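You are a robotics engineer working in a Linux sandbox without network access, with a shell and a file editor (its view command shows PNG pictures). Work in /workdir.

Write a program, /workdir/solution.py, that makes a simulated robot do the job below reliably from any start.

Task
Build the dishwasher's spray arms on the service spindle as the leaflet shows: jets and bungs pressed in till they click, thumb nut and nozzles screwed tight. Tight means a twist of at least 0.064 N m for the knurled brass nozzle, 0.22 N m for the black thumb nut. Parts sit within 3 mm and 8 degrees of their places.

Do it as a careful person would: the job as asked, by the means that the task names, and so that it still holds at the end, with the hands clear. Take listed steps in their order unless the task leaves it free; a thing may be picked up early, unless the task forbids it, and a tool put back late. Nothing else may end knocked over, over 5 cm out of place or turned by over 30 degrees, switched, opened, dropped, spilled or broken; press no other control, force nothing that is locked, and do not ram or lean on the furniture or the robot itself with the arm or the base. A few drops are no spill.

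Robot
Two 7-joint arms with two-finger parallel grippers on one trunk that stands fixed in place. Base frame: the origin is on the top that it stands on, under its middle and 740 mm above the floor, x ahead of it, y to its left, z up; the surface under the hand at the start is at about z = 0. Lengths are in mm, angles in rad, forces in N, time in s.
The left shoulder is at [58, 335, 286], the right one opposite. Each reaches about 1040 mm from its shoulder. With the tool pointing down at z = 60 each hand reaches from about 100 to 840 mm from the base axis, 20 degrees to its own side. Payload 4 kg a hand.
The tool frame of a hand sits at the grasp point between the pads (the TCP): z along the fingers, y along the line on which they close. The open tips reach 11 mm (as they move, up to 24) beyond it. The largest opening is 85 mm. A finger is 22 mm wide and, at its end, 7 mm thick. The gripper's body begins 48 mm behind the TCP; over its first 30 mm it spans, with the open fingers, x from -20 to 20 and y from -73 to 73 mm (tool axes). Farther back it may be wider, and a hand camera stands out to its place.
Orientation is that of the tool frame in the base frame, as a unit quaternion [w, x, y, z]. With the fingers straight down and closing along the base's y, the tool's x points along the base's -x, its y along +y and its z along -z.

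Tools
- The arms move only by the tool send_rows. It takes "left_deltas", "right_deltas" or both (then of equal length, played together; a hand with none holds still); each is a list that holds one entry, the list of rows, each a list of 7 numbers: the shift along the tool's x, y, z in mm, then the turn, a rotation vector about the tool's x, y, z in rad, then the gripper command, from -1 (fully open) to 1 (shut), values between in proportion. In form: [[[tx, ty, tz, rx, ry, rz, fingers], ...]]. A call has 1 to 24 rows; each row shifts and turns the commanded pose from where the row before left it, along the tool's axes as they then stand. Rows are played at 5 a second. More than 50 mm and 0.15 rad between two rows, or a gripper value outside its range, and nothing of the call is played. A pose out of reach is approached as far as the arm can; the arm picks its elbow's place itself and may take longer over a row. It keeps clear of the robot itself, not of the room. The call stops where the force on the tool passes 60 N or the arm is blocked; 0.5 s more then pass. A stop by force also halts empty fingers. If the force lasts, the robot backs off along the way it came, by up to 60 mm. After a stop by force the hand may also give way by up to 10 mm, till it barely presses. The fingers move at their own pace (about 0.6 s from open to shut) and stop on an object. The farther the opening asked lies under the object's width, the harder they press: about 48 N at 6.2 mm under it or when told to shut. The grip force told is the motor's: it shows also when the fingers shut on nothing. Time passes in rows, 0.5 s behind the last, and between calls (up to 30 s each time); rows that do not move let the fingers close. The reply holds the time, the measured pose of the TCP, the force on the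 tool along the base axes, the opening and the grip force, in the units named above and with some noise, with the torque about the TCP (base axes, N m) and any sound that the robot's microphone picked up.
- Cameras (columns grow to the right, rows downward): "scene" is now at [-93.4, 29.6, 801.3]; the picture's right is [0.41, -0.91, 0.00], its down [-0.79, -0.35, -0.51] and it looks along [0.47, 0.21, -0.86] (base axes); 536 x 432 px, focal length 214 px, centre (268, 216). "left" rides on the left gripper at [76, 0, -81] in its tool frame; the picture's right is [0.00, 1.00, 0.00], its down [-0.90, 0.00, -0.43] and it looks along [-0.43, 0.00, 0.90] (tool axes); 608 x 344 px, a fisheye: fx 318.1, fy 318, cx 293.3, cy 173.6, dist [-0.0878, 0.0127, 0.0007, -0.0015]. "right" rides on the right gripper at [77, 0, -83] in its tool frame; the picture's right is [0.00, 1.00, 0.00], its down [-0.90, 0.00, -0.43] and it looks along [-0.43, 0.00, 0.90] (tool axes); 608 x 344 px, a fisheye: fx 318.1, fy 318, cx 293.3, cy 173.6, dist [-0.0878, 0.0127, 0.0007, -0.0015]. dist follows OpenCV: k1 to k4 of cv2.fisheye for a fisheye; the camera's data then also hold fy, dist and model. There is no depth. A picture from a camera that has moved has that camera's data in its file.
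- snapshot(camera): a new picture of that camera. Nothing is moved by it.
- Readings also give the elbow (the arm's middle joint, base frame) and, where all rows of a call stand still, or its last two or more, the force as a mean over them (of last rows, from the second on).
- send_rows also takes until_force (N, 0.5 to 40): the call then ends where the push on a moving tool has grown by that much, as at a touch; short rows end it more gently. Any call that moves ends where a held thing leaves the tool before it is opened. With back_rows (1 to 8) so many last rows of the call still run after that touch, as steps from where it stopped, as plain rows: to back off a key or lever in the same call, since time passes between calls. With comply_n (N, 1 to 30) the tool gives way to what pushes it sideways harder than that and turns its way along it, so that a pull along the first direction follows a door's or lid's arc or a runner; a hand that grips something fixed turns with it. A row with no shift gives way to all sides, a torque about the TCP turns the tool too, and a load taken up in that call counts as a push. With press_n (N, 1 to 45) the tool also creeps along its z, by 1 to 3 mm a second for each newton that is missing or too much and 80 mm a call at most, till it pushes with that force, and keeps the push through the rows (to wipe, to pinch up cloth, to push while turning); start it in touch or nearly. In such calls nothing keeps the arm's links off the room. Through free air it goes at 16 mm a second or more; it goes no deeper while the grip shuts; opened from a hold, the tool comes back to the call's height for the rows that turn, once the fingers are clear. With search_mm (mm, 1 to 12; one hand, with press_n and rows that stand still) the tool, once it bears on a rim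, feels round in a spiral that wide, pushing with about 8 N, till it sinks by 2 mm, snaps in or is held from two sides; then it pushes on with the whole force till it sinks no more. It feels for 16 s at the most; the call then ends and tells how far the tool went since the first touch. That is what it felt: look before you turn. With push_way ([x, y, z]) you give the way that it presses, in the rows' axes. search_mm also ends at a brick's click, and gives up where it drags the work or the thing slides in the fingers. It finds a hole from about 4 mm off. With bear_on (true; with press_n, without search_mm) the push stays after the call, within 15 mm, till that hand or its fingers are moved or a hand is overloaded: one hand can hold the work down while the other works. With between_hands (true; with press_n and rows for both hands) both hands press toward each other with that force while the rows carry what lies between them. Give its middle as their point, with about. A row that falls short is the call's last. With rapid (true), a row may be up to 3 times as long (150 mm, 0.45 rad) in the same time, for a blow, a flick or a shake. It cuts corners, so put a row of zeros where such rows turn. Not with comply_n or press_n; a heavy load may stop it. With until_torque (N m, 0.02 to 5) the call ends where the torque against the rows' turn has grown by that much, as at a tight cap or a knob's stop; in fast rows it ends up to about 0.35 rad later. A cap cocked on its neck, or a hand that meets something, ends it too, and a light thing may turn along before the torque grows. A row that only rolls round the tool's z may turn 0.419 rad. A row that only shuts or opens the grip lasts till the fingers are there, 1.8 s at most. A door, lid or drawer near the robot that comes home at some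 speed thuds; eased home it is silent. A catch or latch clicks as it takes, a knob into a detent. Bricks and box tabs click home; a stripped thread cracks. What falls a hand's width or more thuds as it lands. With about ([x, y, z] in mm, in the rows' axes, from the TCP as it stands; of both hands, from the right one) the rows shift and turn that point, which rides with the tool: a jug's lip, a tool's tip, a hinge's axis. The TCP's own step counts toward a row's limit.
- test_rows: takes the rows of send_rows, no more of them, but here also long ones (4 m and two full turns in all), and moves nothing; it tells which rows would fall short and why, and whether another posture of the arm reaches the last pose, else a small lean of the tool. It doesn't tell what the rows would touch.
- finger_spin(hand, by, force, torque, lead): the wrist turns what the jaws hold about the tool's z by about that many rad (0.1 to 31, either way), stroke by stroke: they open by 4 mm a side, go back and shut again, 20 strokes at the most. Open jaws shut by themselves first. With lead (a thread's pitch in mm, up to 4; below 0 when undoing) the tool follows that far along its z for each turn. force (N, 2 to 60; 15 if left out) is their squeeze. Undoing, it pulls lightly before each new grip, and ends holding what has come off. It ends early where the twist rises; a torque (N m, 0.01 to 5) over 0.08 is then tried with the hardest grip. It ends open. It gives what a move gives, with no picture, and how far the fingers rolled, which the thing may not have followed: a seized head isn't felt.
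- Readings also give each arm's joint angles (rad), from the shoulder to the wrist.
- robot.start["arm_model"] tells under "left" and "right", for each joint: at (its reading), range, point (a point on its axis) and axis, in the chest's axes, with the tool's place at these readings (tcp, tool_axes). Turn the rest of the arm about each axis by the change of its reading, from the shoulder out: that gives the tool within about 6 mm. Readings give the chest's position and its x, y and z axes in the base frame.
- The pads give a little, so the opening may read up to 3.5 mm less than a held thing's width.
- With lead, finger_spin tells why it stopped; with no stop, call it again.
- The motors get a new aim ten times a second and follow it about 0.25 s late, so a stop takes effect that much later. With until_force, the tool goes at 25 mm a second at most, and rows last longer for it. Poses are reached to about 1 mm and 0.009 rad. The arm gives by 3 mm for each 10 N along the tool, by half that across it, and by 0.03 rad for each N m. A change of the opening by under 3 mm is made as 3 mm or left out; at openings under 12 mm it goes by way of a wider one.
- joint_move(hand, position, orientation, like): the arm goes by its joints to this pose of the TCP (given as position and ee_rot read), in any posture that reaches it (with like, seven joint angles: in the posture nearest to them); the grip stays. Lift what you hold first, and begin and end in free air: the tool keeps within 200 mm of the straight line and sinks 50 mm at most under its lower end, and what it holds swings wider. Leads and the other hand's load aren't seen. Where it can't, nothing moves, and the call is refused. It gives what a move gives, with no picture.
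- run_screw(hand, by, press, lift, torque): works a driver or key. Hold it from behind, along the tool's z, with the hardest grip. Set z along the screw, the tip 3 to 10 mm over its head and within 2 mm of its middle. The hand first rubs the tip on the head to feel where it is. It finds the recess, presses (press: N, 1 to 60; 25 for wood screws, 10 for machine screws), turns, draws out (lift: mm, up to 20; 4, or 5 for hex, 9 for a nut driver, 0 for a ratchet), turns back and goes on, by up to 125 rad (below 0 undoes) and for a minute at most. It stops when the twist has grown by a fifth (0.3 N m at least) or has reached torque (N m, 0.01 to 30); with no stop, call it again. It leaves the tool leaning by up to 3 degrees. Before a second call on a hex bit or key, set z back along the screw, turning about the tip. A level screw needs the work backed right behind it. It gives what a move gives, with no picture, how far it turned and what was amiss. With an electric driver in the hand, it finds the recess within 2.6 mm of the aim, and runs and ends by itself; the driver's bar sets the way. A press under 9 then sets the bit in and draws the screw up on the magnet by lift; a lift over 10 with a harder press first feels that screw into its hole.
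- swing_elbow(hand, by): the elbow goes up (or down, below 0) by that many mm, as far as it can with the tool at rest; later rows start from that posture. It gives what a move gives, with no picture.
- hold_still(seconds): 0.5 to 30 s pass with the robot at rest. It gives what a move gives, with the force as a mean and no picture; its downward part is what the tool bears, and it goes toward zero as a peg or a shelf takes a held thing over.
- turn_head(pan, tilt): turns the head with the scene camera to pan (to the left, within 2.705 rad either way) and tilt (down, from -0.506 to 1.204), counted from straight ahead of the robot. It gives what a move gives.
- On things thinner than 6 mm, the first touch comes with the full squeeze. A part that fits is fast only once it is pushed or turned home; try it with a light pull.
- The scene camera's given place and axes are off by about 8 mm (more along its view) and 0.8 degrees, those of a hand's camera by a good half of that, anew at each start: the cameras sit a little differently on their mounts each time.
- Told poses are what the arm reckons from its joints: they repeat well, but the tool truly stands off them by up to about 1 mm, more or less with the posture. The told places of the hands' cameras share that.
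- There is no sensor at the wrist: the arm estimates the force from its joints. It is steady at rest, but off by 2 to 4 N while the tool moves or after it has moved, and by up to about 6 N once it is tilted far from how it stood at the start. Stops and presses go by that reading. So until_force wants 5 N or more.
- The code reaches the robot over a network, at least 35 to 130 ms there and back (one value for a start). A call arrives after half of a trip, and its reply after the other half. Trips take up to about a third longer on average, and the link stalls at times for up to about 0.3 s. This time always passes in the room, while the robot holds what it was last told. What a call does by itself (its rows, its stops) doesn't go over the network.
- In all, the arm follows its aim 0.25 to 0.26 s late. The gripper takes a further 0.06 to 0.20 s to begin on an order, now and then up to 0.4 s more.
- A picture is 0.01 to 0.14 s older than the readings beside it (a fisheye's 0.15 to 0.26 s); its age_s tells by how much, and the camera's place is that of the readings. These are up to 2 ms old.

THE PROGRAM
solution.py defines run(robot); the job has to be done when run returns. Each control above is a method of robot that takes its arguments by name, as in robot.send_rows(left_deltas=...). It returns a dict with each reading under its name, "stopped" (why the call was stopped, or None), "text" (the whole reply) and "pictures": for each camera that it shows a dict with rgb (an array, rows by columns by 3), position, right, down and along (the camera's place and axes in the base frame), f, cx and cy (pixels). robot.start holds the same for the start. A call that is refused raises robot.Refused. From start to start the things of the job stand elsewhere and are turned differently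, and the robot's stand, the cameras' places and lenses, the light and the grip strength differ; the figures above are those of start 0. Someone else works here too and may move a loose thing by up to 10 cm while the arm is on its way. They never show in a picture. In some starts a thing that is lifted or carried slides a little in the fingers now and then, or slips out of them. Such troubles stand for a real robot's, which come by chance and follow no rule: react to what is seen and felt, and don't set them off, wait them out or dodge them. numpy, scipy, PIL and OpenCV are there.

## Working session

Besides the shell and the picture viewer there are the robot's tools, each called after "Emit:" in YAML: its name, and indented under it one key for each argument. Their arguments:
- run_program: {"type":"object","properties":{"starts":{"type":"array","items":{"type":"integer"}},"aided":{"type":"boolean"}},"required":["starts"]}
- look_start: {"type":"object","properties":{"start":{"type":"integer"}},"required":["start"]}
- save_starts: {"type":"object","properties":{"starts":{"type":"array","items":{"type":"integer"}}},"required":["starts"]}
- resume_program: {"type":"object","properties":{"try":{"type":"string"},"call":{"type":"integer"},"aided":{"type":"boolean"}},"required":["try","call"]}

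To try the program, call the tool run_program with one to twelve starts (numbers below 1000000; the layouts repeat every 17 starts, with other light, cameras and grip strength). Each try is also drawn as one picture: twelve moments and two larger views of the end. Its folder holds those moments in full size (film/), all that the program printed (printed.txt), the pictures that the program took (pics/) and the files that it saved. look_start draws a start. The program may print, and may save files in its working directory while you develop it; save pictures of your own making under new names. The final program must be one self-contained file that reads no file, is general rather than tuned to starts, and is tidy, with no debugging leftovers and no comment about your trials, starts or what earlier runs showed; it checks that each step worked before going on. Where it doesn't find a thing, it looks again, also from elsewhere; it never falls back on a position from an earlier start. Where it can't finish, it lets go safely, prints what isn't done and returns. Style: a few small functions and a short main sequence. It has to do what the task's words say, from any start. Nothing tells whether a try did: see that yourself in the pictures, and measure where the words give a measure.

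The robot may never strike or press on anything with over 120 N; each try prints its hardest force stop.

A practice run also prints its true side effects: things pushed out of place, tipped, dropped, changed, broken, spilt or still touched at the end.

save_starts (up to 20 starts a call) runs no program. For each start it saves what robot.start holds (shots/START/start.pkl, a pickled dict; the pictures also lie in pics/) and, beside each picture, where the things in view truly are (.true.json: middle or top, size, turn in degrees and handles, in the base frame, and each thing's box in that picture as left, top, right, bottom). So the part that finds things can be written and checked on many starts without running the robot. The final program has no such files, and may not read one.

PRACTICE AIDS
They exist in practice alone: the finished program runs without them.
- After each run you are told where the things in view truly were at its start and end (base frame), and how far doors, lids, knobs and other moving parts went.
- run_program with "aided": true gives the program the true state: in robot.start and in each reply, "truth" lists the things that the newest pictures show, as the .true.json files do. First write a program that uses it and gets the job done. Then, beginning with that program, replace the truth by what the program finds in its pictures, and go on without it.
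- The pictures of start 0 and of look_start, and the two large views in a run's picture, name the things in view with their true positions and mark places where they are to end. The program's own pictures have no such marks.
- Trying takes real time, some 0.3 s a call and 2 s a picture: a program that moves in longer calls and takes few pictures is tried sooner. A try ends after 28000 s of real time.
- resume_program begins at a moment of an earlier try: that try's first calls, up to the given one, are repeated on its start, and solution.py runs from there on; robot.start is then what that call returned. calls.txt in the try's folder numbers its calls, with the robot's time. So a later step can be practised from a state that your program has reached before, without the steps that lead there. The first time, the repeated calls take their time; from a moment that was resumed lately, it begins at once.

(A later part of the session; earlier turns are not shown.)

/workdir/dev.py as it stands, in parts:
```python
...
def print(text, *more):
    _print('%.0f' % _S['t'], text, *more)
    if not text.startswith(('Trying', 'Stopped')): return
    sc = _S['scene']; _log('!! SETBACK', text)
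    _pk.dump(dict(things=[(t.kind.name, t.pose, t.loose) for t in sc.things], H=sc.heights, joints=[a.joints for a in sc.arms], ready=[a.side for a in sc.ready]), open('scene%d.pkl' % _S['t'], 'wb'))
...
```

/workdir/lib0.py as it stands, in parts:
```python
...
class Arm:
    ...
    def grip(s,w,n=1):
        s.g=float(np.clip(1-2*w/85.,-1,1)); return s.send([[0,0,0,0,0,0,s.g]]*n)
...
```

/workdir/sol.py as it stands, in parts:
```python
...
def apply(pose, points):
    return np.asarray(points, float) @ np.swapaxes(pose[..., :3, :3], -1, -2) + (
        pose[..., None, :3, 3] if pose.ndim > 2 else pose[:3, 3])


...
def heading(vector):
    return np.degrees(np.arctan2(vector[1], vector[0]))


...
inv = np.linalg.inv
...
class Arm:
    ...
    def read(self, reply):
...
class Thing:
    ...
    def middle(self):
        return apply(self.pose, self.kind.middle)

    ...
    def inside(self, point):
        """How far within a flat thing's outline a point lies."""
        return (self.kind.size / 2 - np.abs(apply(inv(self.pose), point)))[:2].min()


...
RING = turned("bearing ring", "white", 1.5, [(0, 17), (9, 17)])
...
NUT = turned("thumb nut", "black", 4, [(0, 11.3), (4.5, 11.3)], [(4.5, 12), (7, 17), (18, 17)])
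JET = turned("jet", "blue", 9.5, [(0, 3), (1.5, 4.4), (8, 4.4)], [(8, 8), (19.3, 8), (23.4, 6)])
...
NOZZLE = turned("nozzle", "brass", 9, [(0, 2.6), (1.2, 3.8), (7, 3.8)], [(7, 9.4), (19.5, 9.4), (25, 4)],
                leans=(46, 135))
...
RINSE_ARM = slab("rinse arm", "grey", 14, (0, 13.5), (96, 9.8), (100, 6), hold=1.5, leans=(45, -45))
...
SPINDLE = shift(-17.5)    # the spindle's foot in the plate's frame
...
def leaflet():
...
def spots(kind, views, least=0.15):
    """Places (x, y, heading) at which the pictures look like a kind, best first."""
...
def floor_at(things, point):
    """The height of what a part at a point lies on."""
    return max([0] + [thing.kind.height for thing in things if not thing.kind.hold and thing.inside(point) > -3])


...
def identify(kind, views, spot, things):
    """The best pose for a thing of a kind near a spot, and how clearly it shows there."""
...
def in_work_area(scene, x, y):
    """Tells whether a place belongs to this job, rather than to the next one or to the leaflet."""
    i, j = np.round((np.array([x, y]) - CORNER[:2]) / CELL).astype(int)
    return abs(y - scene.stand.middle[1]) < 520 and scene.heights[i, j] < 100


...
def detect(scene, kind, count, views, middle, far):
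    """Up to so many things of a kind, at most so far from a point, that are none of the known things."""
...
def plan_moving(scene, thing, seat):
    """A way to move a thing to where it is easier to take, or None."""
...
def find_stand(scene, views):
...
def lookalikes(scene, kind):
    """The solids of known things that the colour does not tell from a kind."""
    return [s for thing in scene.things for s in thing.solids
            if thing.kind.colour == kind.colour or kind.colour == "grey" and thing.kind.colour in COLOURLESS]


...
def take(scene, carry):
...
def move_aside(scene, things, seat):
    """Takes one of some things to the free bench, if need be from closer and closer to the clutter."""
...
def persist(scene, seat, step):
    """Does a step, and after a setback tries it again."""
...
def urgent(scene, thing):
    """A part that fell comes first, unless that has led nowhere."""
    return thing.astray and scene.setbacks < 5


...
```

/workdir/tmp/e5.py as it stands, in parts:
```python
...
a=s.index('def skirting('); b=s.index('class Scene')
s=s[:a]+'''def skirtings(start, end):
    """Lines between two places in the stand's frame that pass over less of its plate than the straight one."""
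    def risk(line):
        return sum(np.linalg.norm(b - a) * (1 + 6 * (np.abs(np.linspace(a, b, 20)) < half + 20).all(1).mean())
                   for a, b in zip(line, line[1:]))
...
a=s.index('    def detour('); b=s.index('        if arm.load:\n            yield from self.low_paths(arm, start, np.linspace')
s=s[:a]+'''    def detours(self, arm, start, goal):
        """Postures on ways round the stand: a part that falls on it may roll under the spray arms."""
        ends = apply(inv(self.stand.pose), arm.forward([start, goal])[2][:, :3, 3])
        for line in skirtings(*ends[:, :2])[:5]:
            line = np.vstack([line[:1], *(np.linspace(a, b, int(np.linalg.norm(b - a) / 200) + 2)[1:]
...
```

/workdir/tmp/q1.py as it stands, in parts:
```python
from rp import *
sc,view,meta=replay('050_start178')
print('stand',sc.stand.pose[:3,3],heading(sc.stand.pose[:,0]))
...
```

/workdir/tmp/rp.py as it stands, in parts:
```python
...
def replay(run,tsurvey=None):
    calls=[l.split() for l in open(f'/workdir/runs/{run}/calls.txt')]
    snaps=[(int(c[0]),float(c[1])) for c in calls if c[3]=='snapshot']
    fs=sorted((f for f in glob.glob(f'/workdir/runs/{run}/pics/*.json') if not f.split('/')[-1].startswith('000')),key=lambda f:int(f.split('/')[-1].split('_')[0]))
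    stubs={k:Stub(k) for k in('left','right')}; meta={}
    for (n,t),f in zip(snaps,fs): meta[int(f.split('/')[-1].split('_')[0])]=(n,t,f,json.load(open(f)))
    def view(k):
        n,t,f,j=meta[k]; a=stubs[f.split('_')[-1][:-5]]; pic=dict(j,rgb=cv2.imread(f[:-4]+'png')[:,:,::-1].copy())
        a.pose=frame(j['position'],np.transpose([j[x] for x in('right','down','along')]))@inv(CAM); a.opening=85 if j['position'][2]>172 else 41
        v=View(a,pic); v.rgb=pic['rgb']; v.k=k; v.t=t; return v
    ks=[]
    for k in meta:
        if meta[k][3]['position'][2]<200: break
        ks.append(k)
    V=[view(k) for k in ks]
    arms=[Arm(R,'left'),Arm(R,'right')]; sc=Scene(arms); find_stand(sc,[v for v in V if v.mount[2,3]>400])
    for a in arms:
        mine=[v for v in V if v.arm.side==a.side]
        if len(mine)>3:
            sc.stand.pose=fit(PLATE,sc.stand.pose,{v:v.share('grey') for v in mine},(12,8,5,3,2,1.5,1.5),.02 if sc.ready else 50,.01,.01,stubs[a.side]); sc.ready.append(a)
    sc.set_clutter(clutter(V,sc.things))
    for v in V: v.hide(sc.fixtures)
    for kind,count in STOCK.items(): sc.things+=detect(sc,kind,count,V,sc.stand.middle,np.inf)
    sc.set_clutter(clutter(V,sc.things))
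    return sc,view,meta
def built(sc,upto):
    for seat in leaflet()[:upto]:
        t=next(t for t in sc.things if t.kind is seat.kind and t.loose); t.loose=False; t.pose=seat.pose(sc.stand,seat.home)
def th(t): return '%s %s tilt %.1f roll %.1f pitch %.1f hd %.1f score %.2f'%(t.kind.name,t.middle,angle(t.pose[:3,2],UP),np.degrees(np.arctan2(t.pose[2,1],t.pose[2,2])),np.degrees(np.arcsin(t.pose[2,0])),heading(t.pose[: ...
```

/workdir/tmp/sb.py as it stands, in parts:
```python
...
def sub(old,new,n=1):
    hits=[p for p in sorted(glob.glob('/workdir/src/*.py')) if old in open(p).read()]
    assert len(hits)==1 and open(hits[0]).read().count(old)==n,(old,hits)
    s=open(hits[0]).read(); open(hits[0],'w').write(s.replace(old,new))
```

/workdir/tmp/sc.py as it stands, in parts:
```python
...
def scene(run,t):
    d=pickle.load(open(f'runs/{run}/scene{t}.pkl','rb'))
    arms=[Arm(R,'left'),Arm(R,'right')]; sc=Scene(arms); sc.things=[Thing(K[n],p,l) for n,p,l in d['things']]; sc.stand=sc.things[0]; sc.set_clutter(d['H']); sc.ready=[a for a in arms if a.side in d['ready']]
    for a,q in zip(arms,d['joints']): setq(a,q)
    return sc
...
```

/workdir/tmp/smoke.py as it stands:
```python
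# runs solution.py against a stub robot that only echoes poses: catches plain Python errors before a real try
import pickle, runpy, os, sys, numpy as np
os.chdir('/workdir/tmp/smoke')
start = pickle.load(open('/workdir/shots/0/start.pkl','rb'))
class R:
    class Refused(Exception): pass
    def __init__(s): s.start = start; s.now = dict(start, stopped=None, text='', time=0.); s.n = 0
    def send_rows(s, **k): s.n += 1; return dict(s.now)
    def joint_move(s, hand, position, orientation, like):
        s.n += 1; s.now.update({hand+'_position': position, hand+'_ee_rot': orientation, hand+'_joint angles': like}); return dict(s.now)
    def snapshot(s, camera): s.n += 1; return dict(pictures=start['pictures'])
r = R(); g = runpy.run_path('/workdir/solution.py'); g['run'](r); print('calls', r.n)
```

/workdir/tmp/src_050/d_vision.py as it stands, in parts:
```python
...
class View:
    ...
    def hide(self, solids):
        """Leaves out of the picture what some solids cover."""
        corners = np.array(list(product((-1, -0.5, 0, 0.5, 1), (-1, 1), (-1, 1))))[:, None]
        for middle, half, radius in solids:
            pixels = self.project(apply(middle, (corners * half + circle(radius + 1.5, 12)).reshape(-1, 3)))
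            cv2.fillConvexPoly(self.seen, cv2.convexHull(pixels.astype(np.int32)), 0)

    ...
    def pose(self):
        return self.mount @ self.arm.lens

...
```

View /workdir/tmp/s175a.png

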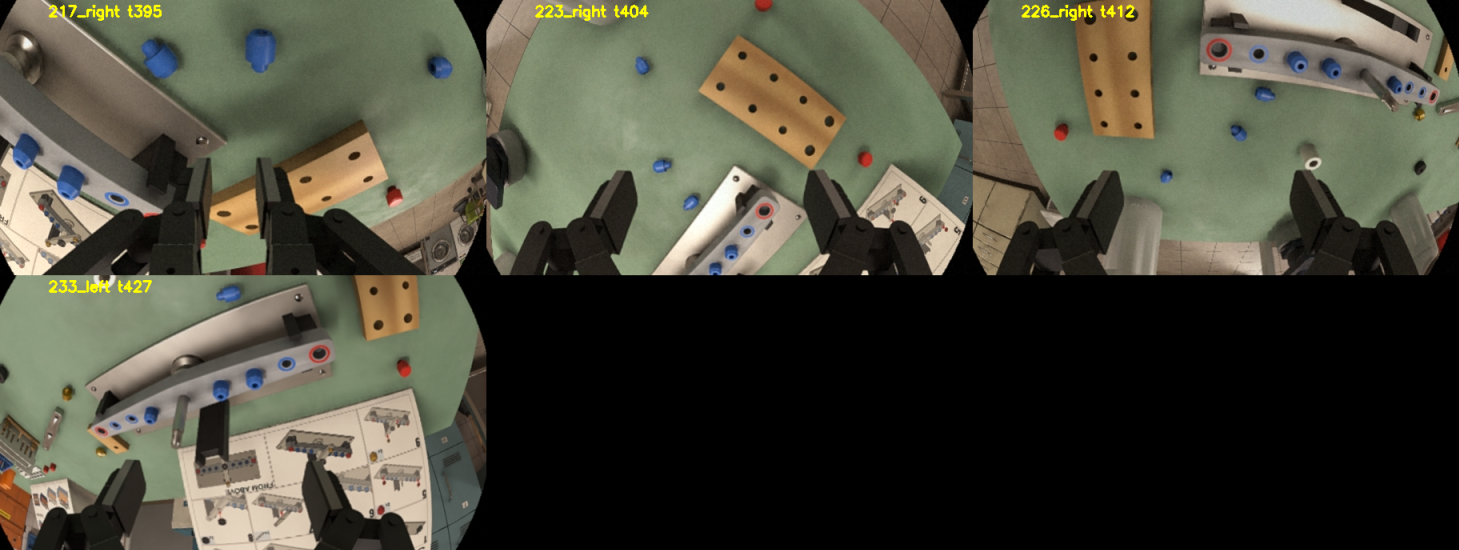

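View /workdir/tmp/s175b.png

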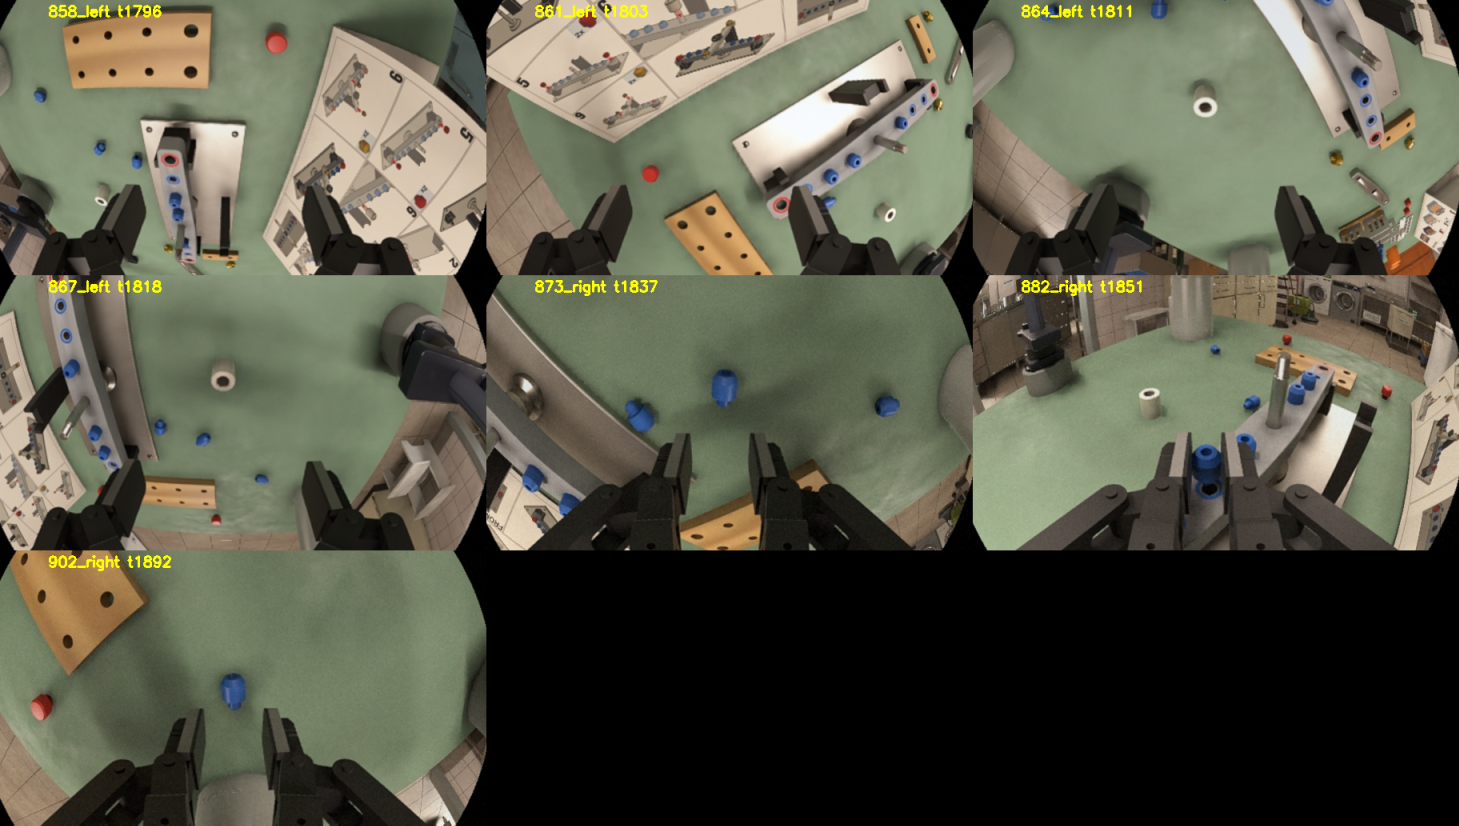

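```bash
cd /workdir && cat > tmp/q3.py <<'E'
from rp import *
sc,view,meta=replay('050_start175')
print('stand',sc.stand.pose[:3,3],heading(sc.stand.pose[:,0]))
for t in sc.things: print(th(t))
pickle.dump(([(t.kind.name,t.pose,t.loose) for t in sc.things],sc.heights,[a.side for a in sc.ready]),open('/workdir/tmp/sc_050_start175.pkl','wb'))
built(sc,2)
jets=[t for t in sc.things if t.kind is JET]
near=lambda p:min(jets,key=lambda t:np.linalg.norm(t.middle[:2]-p))
for p,seat in zip([(510,277),(300,-38),(259,249)],leaflet()[2:5]):
    t=near(p); t.loose=False; t.pose=seat.pose(sc.stand,seat.home)
lost=near((326,222)); sc.things.remove(lost)
for ks in (223,226),(217,223,226),(864,867),(217,864,867):
    V=[view(k) for k in ks]
    for v in V: v.hide(sc.fixtures+lookalikes(sc,JET))
    print(ks,[np.round(s) for s in spots(JET,V)][:6])
    for s in spots(JET,V)[:3]:
        p,score=identify(JET,V,s,sc.things); print('    ',np.round(s),in_work_area(sc,*s[:2]),p is not None and th(Thing(JET,p,score=score)))
    for t in detect(sc,JET,1,V,lost.middle,190): print('  found',th(t))
E
time python3 tmp/q3.py; cat src/d_vision.py
```

```text
# ---------------------------------------------------------------- pictures

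MIRRORING = ("grey", "white")       # the sides of such things take on the green of the bench
COLOURLESS = (*MIRRORING, "black")


def ramp(value, none, full):
    return np.clip((value - none) / (full - none), 0, 1)


class View:
    """A hand camera's picture, with its colours taken relative to the green of the bench."""

    def __init__(self, arm, picture):
        self.arm = arm
        self.mount = frame(picture["position"], np.transpose([picture[k] for k in ("right", "down", "along")]))
        self.focal, self.centre = np.array([picture["f"], picture["fy"]]), np.array([picture["cx"], picture["cy"]])
        self.bend = [*picture["dist"][::-1], 1]
        rgb = cv2.GaussianBlur(picture["rgb"].astype(np.float32), (0, 0), 0.6)
        self.seen = cv2.erode(self.free_field(rgb), np.ones((7, 7), np.uint8), borderValue=0).astype(np.float32)
        red, green, blue = cv2.split(rgb / self.bench_colour(rgb[self.seen > 0]))
        self.light = (red + green + blue) / 3
        self.purple = ((red + blue) / 2 - green) / (self.light + 0.1)
        self.warm = (red - blue) / (self.light + 0.1)
        bench = (1 - self.share("any")) * self.seen
        self.light /= (cv2.blur(self.light * bench, (61, 61)) + 0.03) / (cv2.blur(bench, (61, 61)) + 0.03)

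    def free_field(self, rgb):
        """The pixels inside the lens circle that the fingers leave free."""
        free = np.ones(rgb.shape[:2], np.uint8)
        _, labels = cv2.connectedComponents((cv2.blur(rgb, (3, 3)).max(2) < 6).astype(np.uint8))
        free[np.isin(labels, labels[[0, 0, -1, -1], [0, -1, 0, -1]]) & (labels > 0)] = 0
        balls = carried(self.arm.pose, hand_balls(round(self.arm.opening))[:-len(HAND)])
        sizes = (balls[:, 3] + 4) * self.focal[0] / np.linalg.norm(balls[:, :3] - self.pose[:3, 3], axis=1)
        for (u, v), size in zip(self.project(balls[:, :3]), sizes):
            cv2.circle(free, (int(u), int(v)), int(size), 0, -1)
        return free

    def hide(self, solids):
        """Leaves out of the picture what some solids cover."""
        corners = np.array(list(product((-1, -0.5, 0, 0.5, 1), (-1, 1), (-1, 1))))[:, None]
        for middle, half, radius in solids:
            pixels = self.project(apply(middle, (corners * half + circle(radius + 1.5, 12)).reshape(-1, 3)))
            cv2.fillConvexPoly(self.seen, cv2.convexHull(pixels.astype(np.int32)), 0)

    @staticmethod
    def bench_colour(pixels):
        pixels = pixels[::5] + 1
        tint = pixels / pixels[:, 1:2]
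        green = (pixels[:, 1] > 45) & (tint[:, 0] < 1.03) & (tint[:, 2] < 0.95) & (tint[:, 0] + tint[:, 2] < 1.8)
        if green.sum() < 200:
            return np.float32([125, 138, 107])
        return np.median(tint[green], 0) * np.percentile(pixels[green, 1], 70).astype(np.float32)

    @property
    def pose(self):
        return self.mount @ self.arm.lens

    def project(self, points):
        pose = self.pose
        local = (points - pose[:3, 3]) @ pose[:3, :3]
        out = np.hypot(local[..., 0], local[..., 1]) + 1e-9
        tilt = np.minimum(np.arctan2(out, local[..., 2]), 1.5)
        return local[..., :2] * (tilt * np.polyval(self.bend, tilt ** 2) / out)[..., None] * self.focal + self.centre

    def drowns(self, colour, point):
        """Tells whether a white part would be lost in the glare round a point."""
        pixels = self.project(point + circle(26, 18))[None]
        return colour == "white" and np.sum(sample(self.seen, pixels) * np.sign(sample(self.light, pixels) - 1.6)) > 0

    def share(self, colour):
        """How well each pixel has a colour: 0 for not at all, 1 or more for clearly."""
        purple, warm, light = self.purple, self.warm, self.light
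        if colour == "blue":
            return ramp(-warm, 0.25, 0.7)
        if colour == "red":
            return ramp(purple, 0.22, 0.42) * ramp(warm, 0.2, 0.6)
        if colour == "brass":
            return ramp(warm - 3 * purple, 0.25, 0.85)
        if colour == "wood":
            return ramp(warm, 0.2, 0.5)
        if colour == "any":
            return np.maximum(ramp(purple, 0.02, 0.11), ramp(np.abs(warm), 0.2, 0.5))
        plain = ramp(np.abs(warm), 0.5, 0.3)
        if colour == "black":
            sheen = ramp(cv2.blur(purple, (3, 3)), 0.025, 0.09) * plain * ramp(light, 1.05, 0.8)
            return np.maximum(sheen, -np.log(np.clip(light, 0.05, 1)) / 0.9)
        if colour == "white":
            return ramp(purple, 0.04, 0.105) * plain * np.log(np.maximum(light / 0.7, 1)) / 0.5
        return ramp(purple, 0.05, 0.125)


def sample(image, pixels):
    return cv2.remap(image, pixels.astype(np.float32), None, cv2.INTER_LINEAR)


def outline(view, kind, pose):
    """Points on a thing's silhouette, their pixels, and the way out of it there."""
    eye, hulls, found = view.pose[:3, 3], [], []
    for piece in kind.pieces:
        corners = apply(pose, piece)
        if kind.colour in MIRRORING and (abs(pose[2, 2]) > 0.8 or not kind.round):
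            corners = corners[((piece - kind.middle) * np.round(pose[2, :3]) > 0).any(1)]
        if not len(corners):
            continue
        flat = ((corners - eye)[:, :2] * eye[2] / (eye[2] - corners[:, 2:])).astype(np.float32)
        order = cv2.convexHull(flat, returnPoints=False).ravel()
        hulls.append(np.column_stack([corners, flat])[[*order, order[0]]])
    for hull in hulls:
        along = np.append(0, np.linalg.norm(np.diff(hull[:, 3:], axis=0), axis=1).cumsum())
        stops = np.linspace(0, along[-1], int(min(along[-1] / 1.5, 150)), endpoint=False)
        points = np.column_stack([np.interp(stops, along, column) for column in hull.T])
        pixels = view.project(points[:, :3])
        ways = unit(np.roll(pixels, -1, 0) - np.roll(pixels, 1, 0))[:, ::-1] * [-1, 1]
        outer = [all(cv2.pointPolygonTest(other[:, 3:].astype(np.float32), point[3:].tolist(), False) < 0
                     for other in hulls if other is not hull) for point in points]
        found.append(np.column_stack([points[:, :3], pixels, ways])[outer])
    return np.split(np.vstack(found), [3, 5], 1)


def edges(view, share, kind, pose, within):
    """For the visible points of the silhouette: how far out the picture's edge lies, and how clear it is."""
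    points, pixels, ways = outline(view, kind, pose)
    steps = np.arange(-within - 3, within + 3.1, 0.25)
    lines = pixels[:, None] + ways[:, None] * steps[:, None]
    seen = sample(view.seen, lines[:, len(steps) // 2 + np.array([-8, 8])]).min(1) > 0.99
    slope = np.arange(-12, 13) * np.exp(-(np.arange(-12, 13) / 6.5) ** 2)
    drop = -ndimage.correlate1d(sample(share, lines), slope / slope[13:].sum())[:, 12:-12]
    drop *= sample(view.seen, lines)[:, 12:-12]
    best = (drop * (1 - 0.4 * (steps[12:-12] / within) ** 2)).argmax(1)
    return points[seen], ways[seen], steps[12:-12][best][seen], drop[np.arange(len(best)), best][seen], seen.mean()


def match(kind, pose, shares):
    """How clearly a thing shows at a pose, from 0 to 1; shares holds the colour's share for each view."""
    clear, weights, most = [], [], 0
    for view, share in shares.items():
        ray = view.pose[:3, 3] - pose[:3, 3]
        zoom = max(0.75 * view.focal[0] / np.linalg.norm(ray), 1)
        _, _, miss, drop, seen = edges(view, share, kind, pose, round(5 * zoom) / 2)
        most = max(most, seen if kind.round else 1)
        if len(miss) > 10:
            glare = np.clip(np.median(miss) / zoom, -1.25, 0.5)
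            clear += list(ramp(drop, 0.1, 0.65) * np.exp(-(miss / zoom - glare) ** 2))
            weights += [unit(ray)[2] ** 2 / (ray @ ray)] * len(miss)
    return np.average(clear, weights=weights) * min(0.3 + most, 1) if len(clear) > 15 else 0.0


def fit(kind, pose, shares, within=(6, 3, 1.5), roam=50, rise=0.1, lean=0.2, lens_of=None):
    """Lays a thing's silhouette on the edges in the pictures, searching so many mm to either side.

    roam, rise and lean tell how far its place, height and tilt may give.
    With lens_of, that arm's camera mount is fitted too.
    """
    lens = [8, 8, 8, 0.02, 0.02, 0.02] if lens_of else [1e-6] * 6
    stiff = np.array([roam, roam, rise, np.radians(lean), np.radians(lean), roam / 100, *lens, 1]) ** -2.0
    total = np.zeros(13)
    for span in within:
        middle, rows, misses, clear = apply(pose, kind.middle), [], [], []
        for view, share in shares.items():
            eye, axes = view.pose[:3, 3], view.pose[:3, :3]
            width = round(max(span * view.focal[0] / np.linalg.norm(eye - middle), 2))
            points, ways, miss, drop, _ = edges(view, share, kind, pose, width)
            moves = view.project(points[:, None] + np.eye(3)) - view.project(points)[:, None]
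            slope = np.einsum("nkj,nj->nk", moves, ways)
            rows.append(np.column_stack([slope, np.cross(points - middle, slope), -slope @ axes,
                                         -np.cross(points - eye, slope) @ axes, np.ones(len(points))]))
            misses.append(miss)
            clear.append(ramp(drop, 0.15, 0.6))
        rows, misses, clear = np.vstack(rows), np.concatenate(misses) - total[12], np.concatenate(clear)
        step = np.zeros(13)
        for tolerance in span * np.array([2, 1, 0.6, 0.4, 0.4]):
            weights = clear / (1 + ((misses - rows @ step) / tolerance) ** 2) ** 2
            pull = rows.T @ (weights * misses) - stiff * total
            step = np.linalg.solve(rows.T * weights @ rows + np.diag(stiff), pull)
        total += step
        pose = frame(middle + step[:3], Rotation.from_rotvec(step[3:6]).as_matrix()) @ shift(*-middle) @ pose
        if lens_of:
            lens_of.lens = lens_of.lens @ frame(step[6:9], Rotation.from_rotvec(step[9:12]).as_matrix())
    return poseTraceback (most recent call last):
  File "/workdir/tmp/q3.py", line 2, in <module>
    sc,view,meta=replay('050_start175')
                 ~~~~~~^^^^^^^^^^^^^^^^
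  File "/workdir/tmp/rp.py", line 25, in replay
    sc.stand.pose=fit(PLATE,sc.stand.pose,{v:v.share('grey') for v in mine},(12,8,5,3,2,1.5,1.5),.02 if sc.ready else 50,.01,.01,stubs[a.side]); sc.ready.append(a)
                            ^^^^^^^^^^^^^
AttributeError: 'NoneType' object has no attribute 'pose'

real	0m2.015s
user	0m2.061s
sys	0m0.177s
```

```bash
cd /workdir && python3 tmp/snaps.py 050_start175 0 130 tmp/s175c.png 1
```

```text
5 17.3 007_left.json [417. 380. 412.] looks at [219. 379.]
7 19.9 009_left.json [354. 754. 412.] looks at [215. 615.]
9 23.1 012_left.json [627. 678. 412.] looks at [455. 580.]
11 25.8 014_left.json [717. 330. 412.] looks at [520. 329.]
13 28.3 017_left.json [652.  13. 412.] looks at [467.  80.]
15 31.9 019_left.json [384.   5. 412.] looks at [245. 144.]
17 39.6 022_left.json [384. 218. 238.] looks at [417.  18.]
19 44.1 024_left.json [527. 100. 312.] looks at [379.  76.]
21 49.0 027_left.json [429. -57. 238.] looks at [396. 144.]
23 54.2 030_left.json [269.  58. 278.] looks at [502.  97.]
27 64.2 035_right.json [ 416. -381.  413.] looks at [ 220. -380.]
29 68.1 038_right.json [ 716. -330.  413.] looks at [ 520. -329.]
31 70.7 040_right.json [652. -14. 413.] looks at [466. -82.]
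33 74.2 043_right.json [383.  -6. 413.] looks at [ 246. -145.]
35 81.9 046_right.json [268.  60. 238.] looks at [471.  73.]
37 86.8 048_right.json [398. 190. 313.] looks at [408.  41.]
39 91.9 051_right.json [546.  79. 238.] looks at [342.  65.]
41 97.9 055_right.json [415. -53. 313.] looks at [403.  96.]
44 125.2 059_right.json [ 195. -187.  184.] looks at [ 189. -207.]
```

```bash
cd /workdir && python3 - <<'E'
s=open('tmp/rp.py').read()
s=s.replace("find_stand(sc,[v for v in V if v.mount[2,3]>400])","[sc.stand or find_stand(sc,[v for v in V if v.mount[2,3]>400 and v.arm.side==side]) for side in('left','right')]")
open('tmp/rp.py','w').write(s)
E
time python3 tmp/q3.py
```

```text
stand [407.17  69.08  -0.  ] -0.05959947114155471
stand [407.17  69.08   4.  ] tilt 0.0 roll -0.0 pitch -0.0 hd -0.1 score 1.00
big block [339.52 324.93   6.97] tilt 0.3 roll -0.3 pitch 0.2 hd -0.2 score 0.88
small block [ 454.5  -155.6     7.07] tilt 0.0 roll 0.0 pitch -0.0 hd -0.0 score 0.86
wash arm [148.99  63.21  10.96] tilt 0.0 roll 0.0 pitch 0.0 hd -84.5 score 0.93
rinse arm [ 381.69 -291.64    6.81] tilt 0.2 roll -0.0 pitch 0.2 hd -72.2 score 0.87
jet [509.51 276.71   8.  ] tilt 90.0 roll 180.0 pitch 90.0 hd 118.5 score 0.93
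jet [258.87 245.8    8.03] tilt 90.0 roll 180.0 pitch 90.0 hd 95.3 score 0.90
jet [325.64 221.57   8.03] tilt 90.0 roll 0.0 pitch 90.0 hd 49.2 score 0.90
jet [322.02 153.94   8.  ] tilt 90.0 roll 180.0 pitch 90.0 hd 80.3 score 0.89
jet [298.95 -38.82   7.99] tilt 90.0 roll -180.0 pitch 90.0 hd 132.0 score 0.88
jet [173.84 269.55   8.  ] tilt 90.0 roll 180.0 pitch 90.0 hd 148.9 score 0.84
bung [492.47 340.9   10.98] tilt 0.0 roll -0.0 pitch 0.0 hd -176.9 score 0.89
bung [253.17 422.2   11.01] tilt 0.0 roll -0.0 pitch 0.0 hd 142.8 score 0.72
nozzle [ 332.18 -134.89    9.39] tilt 90.0 roll 0.0 pitch 90.0 hd -53.0 score 0.81
nozzle [ 483.9  -214.57    9.39] tilt 90.0 roll -180.0 pitch 90.0 hd -143.2 score 0.76
bearing ring [ 198.86 -172.95    4.48] tilt 0.0 roll 0.0 pitch 0.0 hd 159.8 score 0.92
spacer sleeve [235.61  66.54  14.9 ] tilt 0.0 roll 0.0 pitch 0.0 hd 175.6 score 0.85
thumb nut [ 205.48 -255.46    8.96] tilt 0.0 roll -0.0 pitch 0.0 hd 20.2 score 0.92
(223, 226) [array([264., 178.,   0.])]
     [264. 178.   0.] True jet [264.49 177.48   7.97] tilt 90.0 roll 180.0 pitch 90.0 hd -135.1 score 0.91
  found jet [264.49 177.48   7.97] tilt 90.0 roll 180.0 pitch 90.0 hd -135.1 score 0.91
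(217, 223, 226) [array([266., 178.,   0.])]
     [266. 178.   0.] True jet [264.5  177.51   7.98] tilt 90.0 roll -180.0 pitch 90.0 hd -133.9 score 0.28
(864, 867) [array([264., 176.,   0.])]
     [264. 176.   0.] True jet [264.92 177.49   7.98] tilt 90.0 roll 0.0 pitch 90.0 hd 46.1 score 0.95
  found jet [264.92 177.49   7.98] tilt 90.0 roll 0.0 pitch 90.0 hd 46.1 score 0.95
(217, 864, 867) [array([276., 186.,   0.])]
     [276. 186.   0.] True jet [278.47 189.46   7.99] tilt 90.0 roll -0.0 pitch 90.0 hd 49.7 score 0.87
  found jet [278.47 189.46   7.99] tilt 90.0 roll -0.0 pitch 90.0 hd 49.7 score 0.87
real	0m23.434s
user	0m23.555s
sys	0m0.531s
```

```bash
cd /workdir && cat tmp/sb.py; grep -n "def clearance" -A14 src/a_geom.py; grep -n "def placed" -A4 src/a_geom.py; grep -n "def rod" -B6 -A4 src/a_geom.py; sed -n 1,30p src/a_geom.py
```

```text
import glob
def sub(old,new,n=1):
    hits=[p for p in sorted(glob.glob('/workdir/src/*.py')) if old in open(p).read()]
    assert len(hits)==1 and open(hits[0]).read().count(old)==n,(old,hits)
    s=open(hits[0]).read(); open(hits[0],'w').write(s.replace(old,new))
95:def clearance(balls, solids):
96-    """The least gap between balls (rows of x, y, z, radius) and solids, told up to 30 mm."""
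97-    balls = balls.reshape(-1, 4)
98-    low, high = (balls[:, :3] - balls[:, 3:]).min(0), (balls[:, :3] + balls[:, 3:]).max(0)
99-    least = 30.0
100-    for middle, half, radius in solids:
101-        span = np.abs(middle[:3, :3]) @ (half + [radius, radius, 0]) + least
102-        if (middle[:3, 3] + span < low).any() or (middle[:3, 3] - span > high).any():
103-            continue
104-        d = np.abs((balls[:, :3] - middle[:3, 3]) @ middle[:3, :3]) - half
105-        side = np.hypot(*np.maximum(d[:, :2], 0).T) + np.minimum(d[:, :2].max(1), 0) - radius
106-        gap = np.hypot(np.maximum(side, 0), np.maximum(d[:, 2], 0)) + np.minimum(np.maximum(side, d[:, 2]), 0)
107-        least = min(least, (gap - balls[:, 3]).min())
108-    return least
109-
91:def placed(pose, solids):
92-    return [(pose @ middle, half, radius) for middle, half, radius in solids]
93-
94-
95-def clearance(balls, solids):
81-
82-def box(x, y, z):
83-    """A solid is (pose of its middle, half sizes, radius by which it is rounded about z)."""
84-    return shift(*np.mean([x, y, z], 1)), np.abs(np.diff([x, y, z]).ravel()) / 2, 0.0
85-
86-
87:def rod(radius, z):
88-    return shift(z=np.mean(z)), np.array([0, 0, (z[1] - z[0]) / 2]), radius
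89-
90-
91-def placed(pose, solids):
"""Builds the dishwasher's spray arm set on the service spindle.

Lengths are in mm, angles in degrees unless they belong to joints, poses are 4 x 4 matrices.
A part's own frame has its origin in the middle of its lower end and z along its axis.
"""
import re
import time
from contextlib import suppress
from dataclasses import dataclass, replace
from functools import lru_cache, partial
from itertools import islice, product

import cv2
import numpy as np
from scipy import ndimage
from scipy.spatial.transform import Rotation

UP = np.array([0.0, 0.0, 1.0])


class Setback(Exception):
    """A step did not work out; it may be tried again."""


class Refusal(Setback):
    """The robot did not take an order."""


class Misplaced(Setback):
    """A part that was let go does not sit where it should."""
```

```bash
cd /workdir/tmp && cat > e10.py <<'E'
from sb import sub
sub('''        taken += views
        views += lost.views
''','''        taken += views
        views, lost.views = views + list(lost.views), ()    # an old picture misleads if the part has moved since
''')
sub('''def free_grounds(scene, arm, thing):
''','''def hemmed(scene, points):
    """Tells of places on the bench whether the mounted spray arms would leave a hand little room there."""
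    return (np.abs(apply(inv(scene.stand.pose @ SPINDLE), points))[..., :2] < RINSE_ARM.size[:2] / 2 + [40, 60]).all(-1)


def free_grounds(scene, arm, thing):
''')
sub('''y + np.arange(-390, 391, 30), [0])))
    effort''','''y + np.arange(-390, 391, 30), [0])))
    places = places[~hemmed(scene, places)]
    effort''')
sub('''def urgent(scene, thing):
    """A part that fell comes first, unless that has led nowhere."""
    return thing.astray and scene.setbacks < 5


def clear_stand(scene, seat):
    """Moves the parts of a kind off the stand, before the spray arms cover them, and lays those down that fell."""
    for thing in sorted(scene.things, key=lambda thing: not thing.astray):
        if thing.loose and thing.kind is seat.kind and (scene.stand.inside(thing.middle) > 0 or urgent(scene, thing)):
            move_aside(scene, [thing], seat)
''','''def urgent(scene, thing):
    """A part that fell, or that the rinse arm will hem in, comes first, unless that has led nowhere."""
    return (thing.astray or thing.kind in (NUT, NOZZLE) and hemmed(scene, thing.middle)) and scene.setbacks < 5


def clear_stand(scene, seat):
    """Moves the parts of a kind off the stand, before the spray arms cover them, and the urgent ones too."""
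    for thing in sorted(scene.things, key=lambda thing: not thing.astray):
        if thing.loose and thing.kind is seat.kind and (floor_at([scene.stand], thing.middle) or urgent(scene, thing)):
            move_aside(scene, [thing], seat)
''')
sub('''        for seat in {seat.kind: seat for seat in todo}.values():
            persist(scene, seat, clear_stand)
        while todo:
''','''        while todo:
            if todo[0].kind in (RING, RINSE_ARM):
                for seat in {seat.kind: seat for seat in todo}.values():
                    persist(scene, seat, clear_stand)
''')
E
python3 e10.py && cd .. && sh build.sh && awk 'length>120' sol.py; grep -n "def apply" -A4 src/a_geom.py; grep -n "lost.views\|Thing(kind, scene.stand.pose)" sol.py
```

```text
55:def apply(pose, points):
56-    return np.asarray(points, float) @ np.swapaxes(pose[..., :3, :3], -1, -2) + (
57-        pose[..., None, :3, 3] if pose.ndim > 2 else pose[:3, 3])
58-
59-
1460:            scene.lost += [Thing(kind, scene.stand.pose)] * (count - sum(thing.kind is kind for thing in scene.things))
1493:        views, lost.views = views + list(lost.views), ()    # an old picture misleads if the part has moved since
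```

```bash
cd /workdir && cp sol.py solution.py && cat > tmp/q4.py <<'E'
from rp import *
for run in '050_start178','050_start176':
    sc,view,meta=replay(run)
    for t in sc.things:
        if t.loose and (floor_at([sc.stand],t.middle) or urgent(sc,t)):
            seat=next(s for s in leaflet() if s.kind is t.kind); c=plan_moving(sc,t,seat)
            print(run,th(t),bool(hemmed(sc,t.middle)),c and (c.take.arm.side,c.leave.pose[:3,3].round(),c.grip.entry))
E
python3 tmp/q4.py & python3 tmp/smoke.py 2>&1 | tail -3; wait
```

```text
050_start178 jet [472.54  43.06  16.01] tilt 90.0 roll -180.0 pitch 90.0 hd 142.3 score 0.69 False ('right', array([ 483., -389.,   27.]), 0)
050_start178 nozzle [339.25 -61.8   17.4 ] tilt 90.0 roll 0.0 pitch 90.0 hd 160.9 score 0.77 True ('right', array([ 481., -392.,   25.]), 0)
050_start178 thumb nut [509.08 -82.91   8.96] tilt 0.0 roll -0.0 pitch 0.0 hd 156.0 score 0.67 True ('right', array([ 480., -390.,   27.]), 0)
050_start176 jet [412.51 685.31  16.  ] tilt 90.0 roll 180.0 pitch 90.0 hd 120.8 score 0.89 True ('left', array([481., 230.,  25.]), 0)
050_start176 jet [365.43 553.91  16.06] tilt 90.0 roll -0.0 pitch 90.0 hd 150.2 score 0.87 True ('left', array([480., 230.,  25.]), 0)
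050_start176 jet [312.08 573.4   16.05] tilt 90.0 roll -0.0 pitch 90.0 hd 49.4 score 0.87 True ('left', array([484., 231.,  29.]), 0)
050_start176 nozzle [371.74 713.61  17.39] tilt 90.0 roll -180.0 pitch 90.0 hd 93.9 score 0.78 False ('left', array([481., 230.,  25.]), 0)
050_start176 nozzle [380.15 621.2   17.41] tilt 90.0 roll -0.0 pitch 90.0 hd -176.9 score 0.67 True ('left', array([479., 235.,  29.]), 0)
Trying again, as a bung is not to be found.
Stopped, as a bung is not to be found. Not done: bearing ring, wash arm, jet, jet, jet, jet, jet, jet, bung, bung, spacer sleeve, rinse arm, thumb nut, nozzle, nozzle
calls 1495
```

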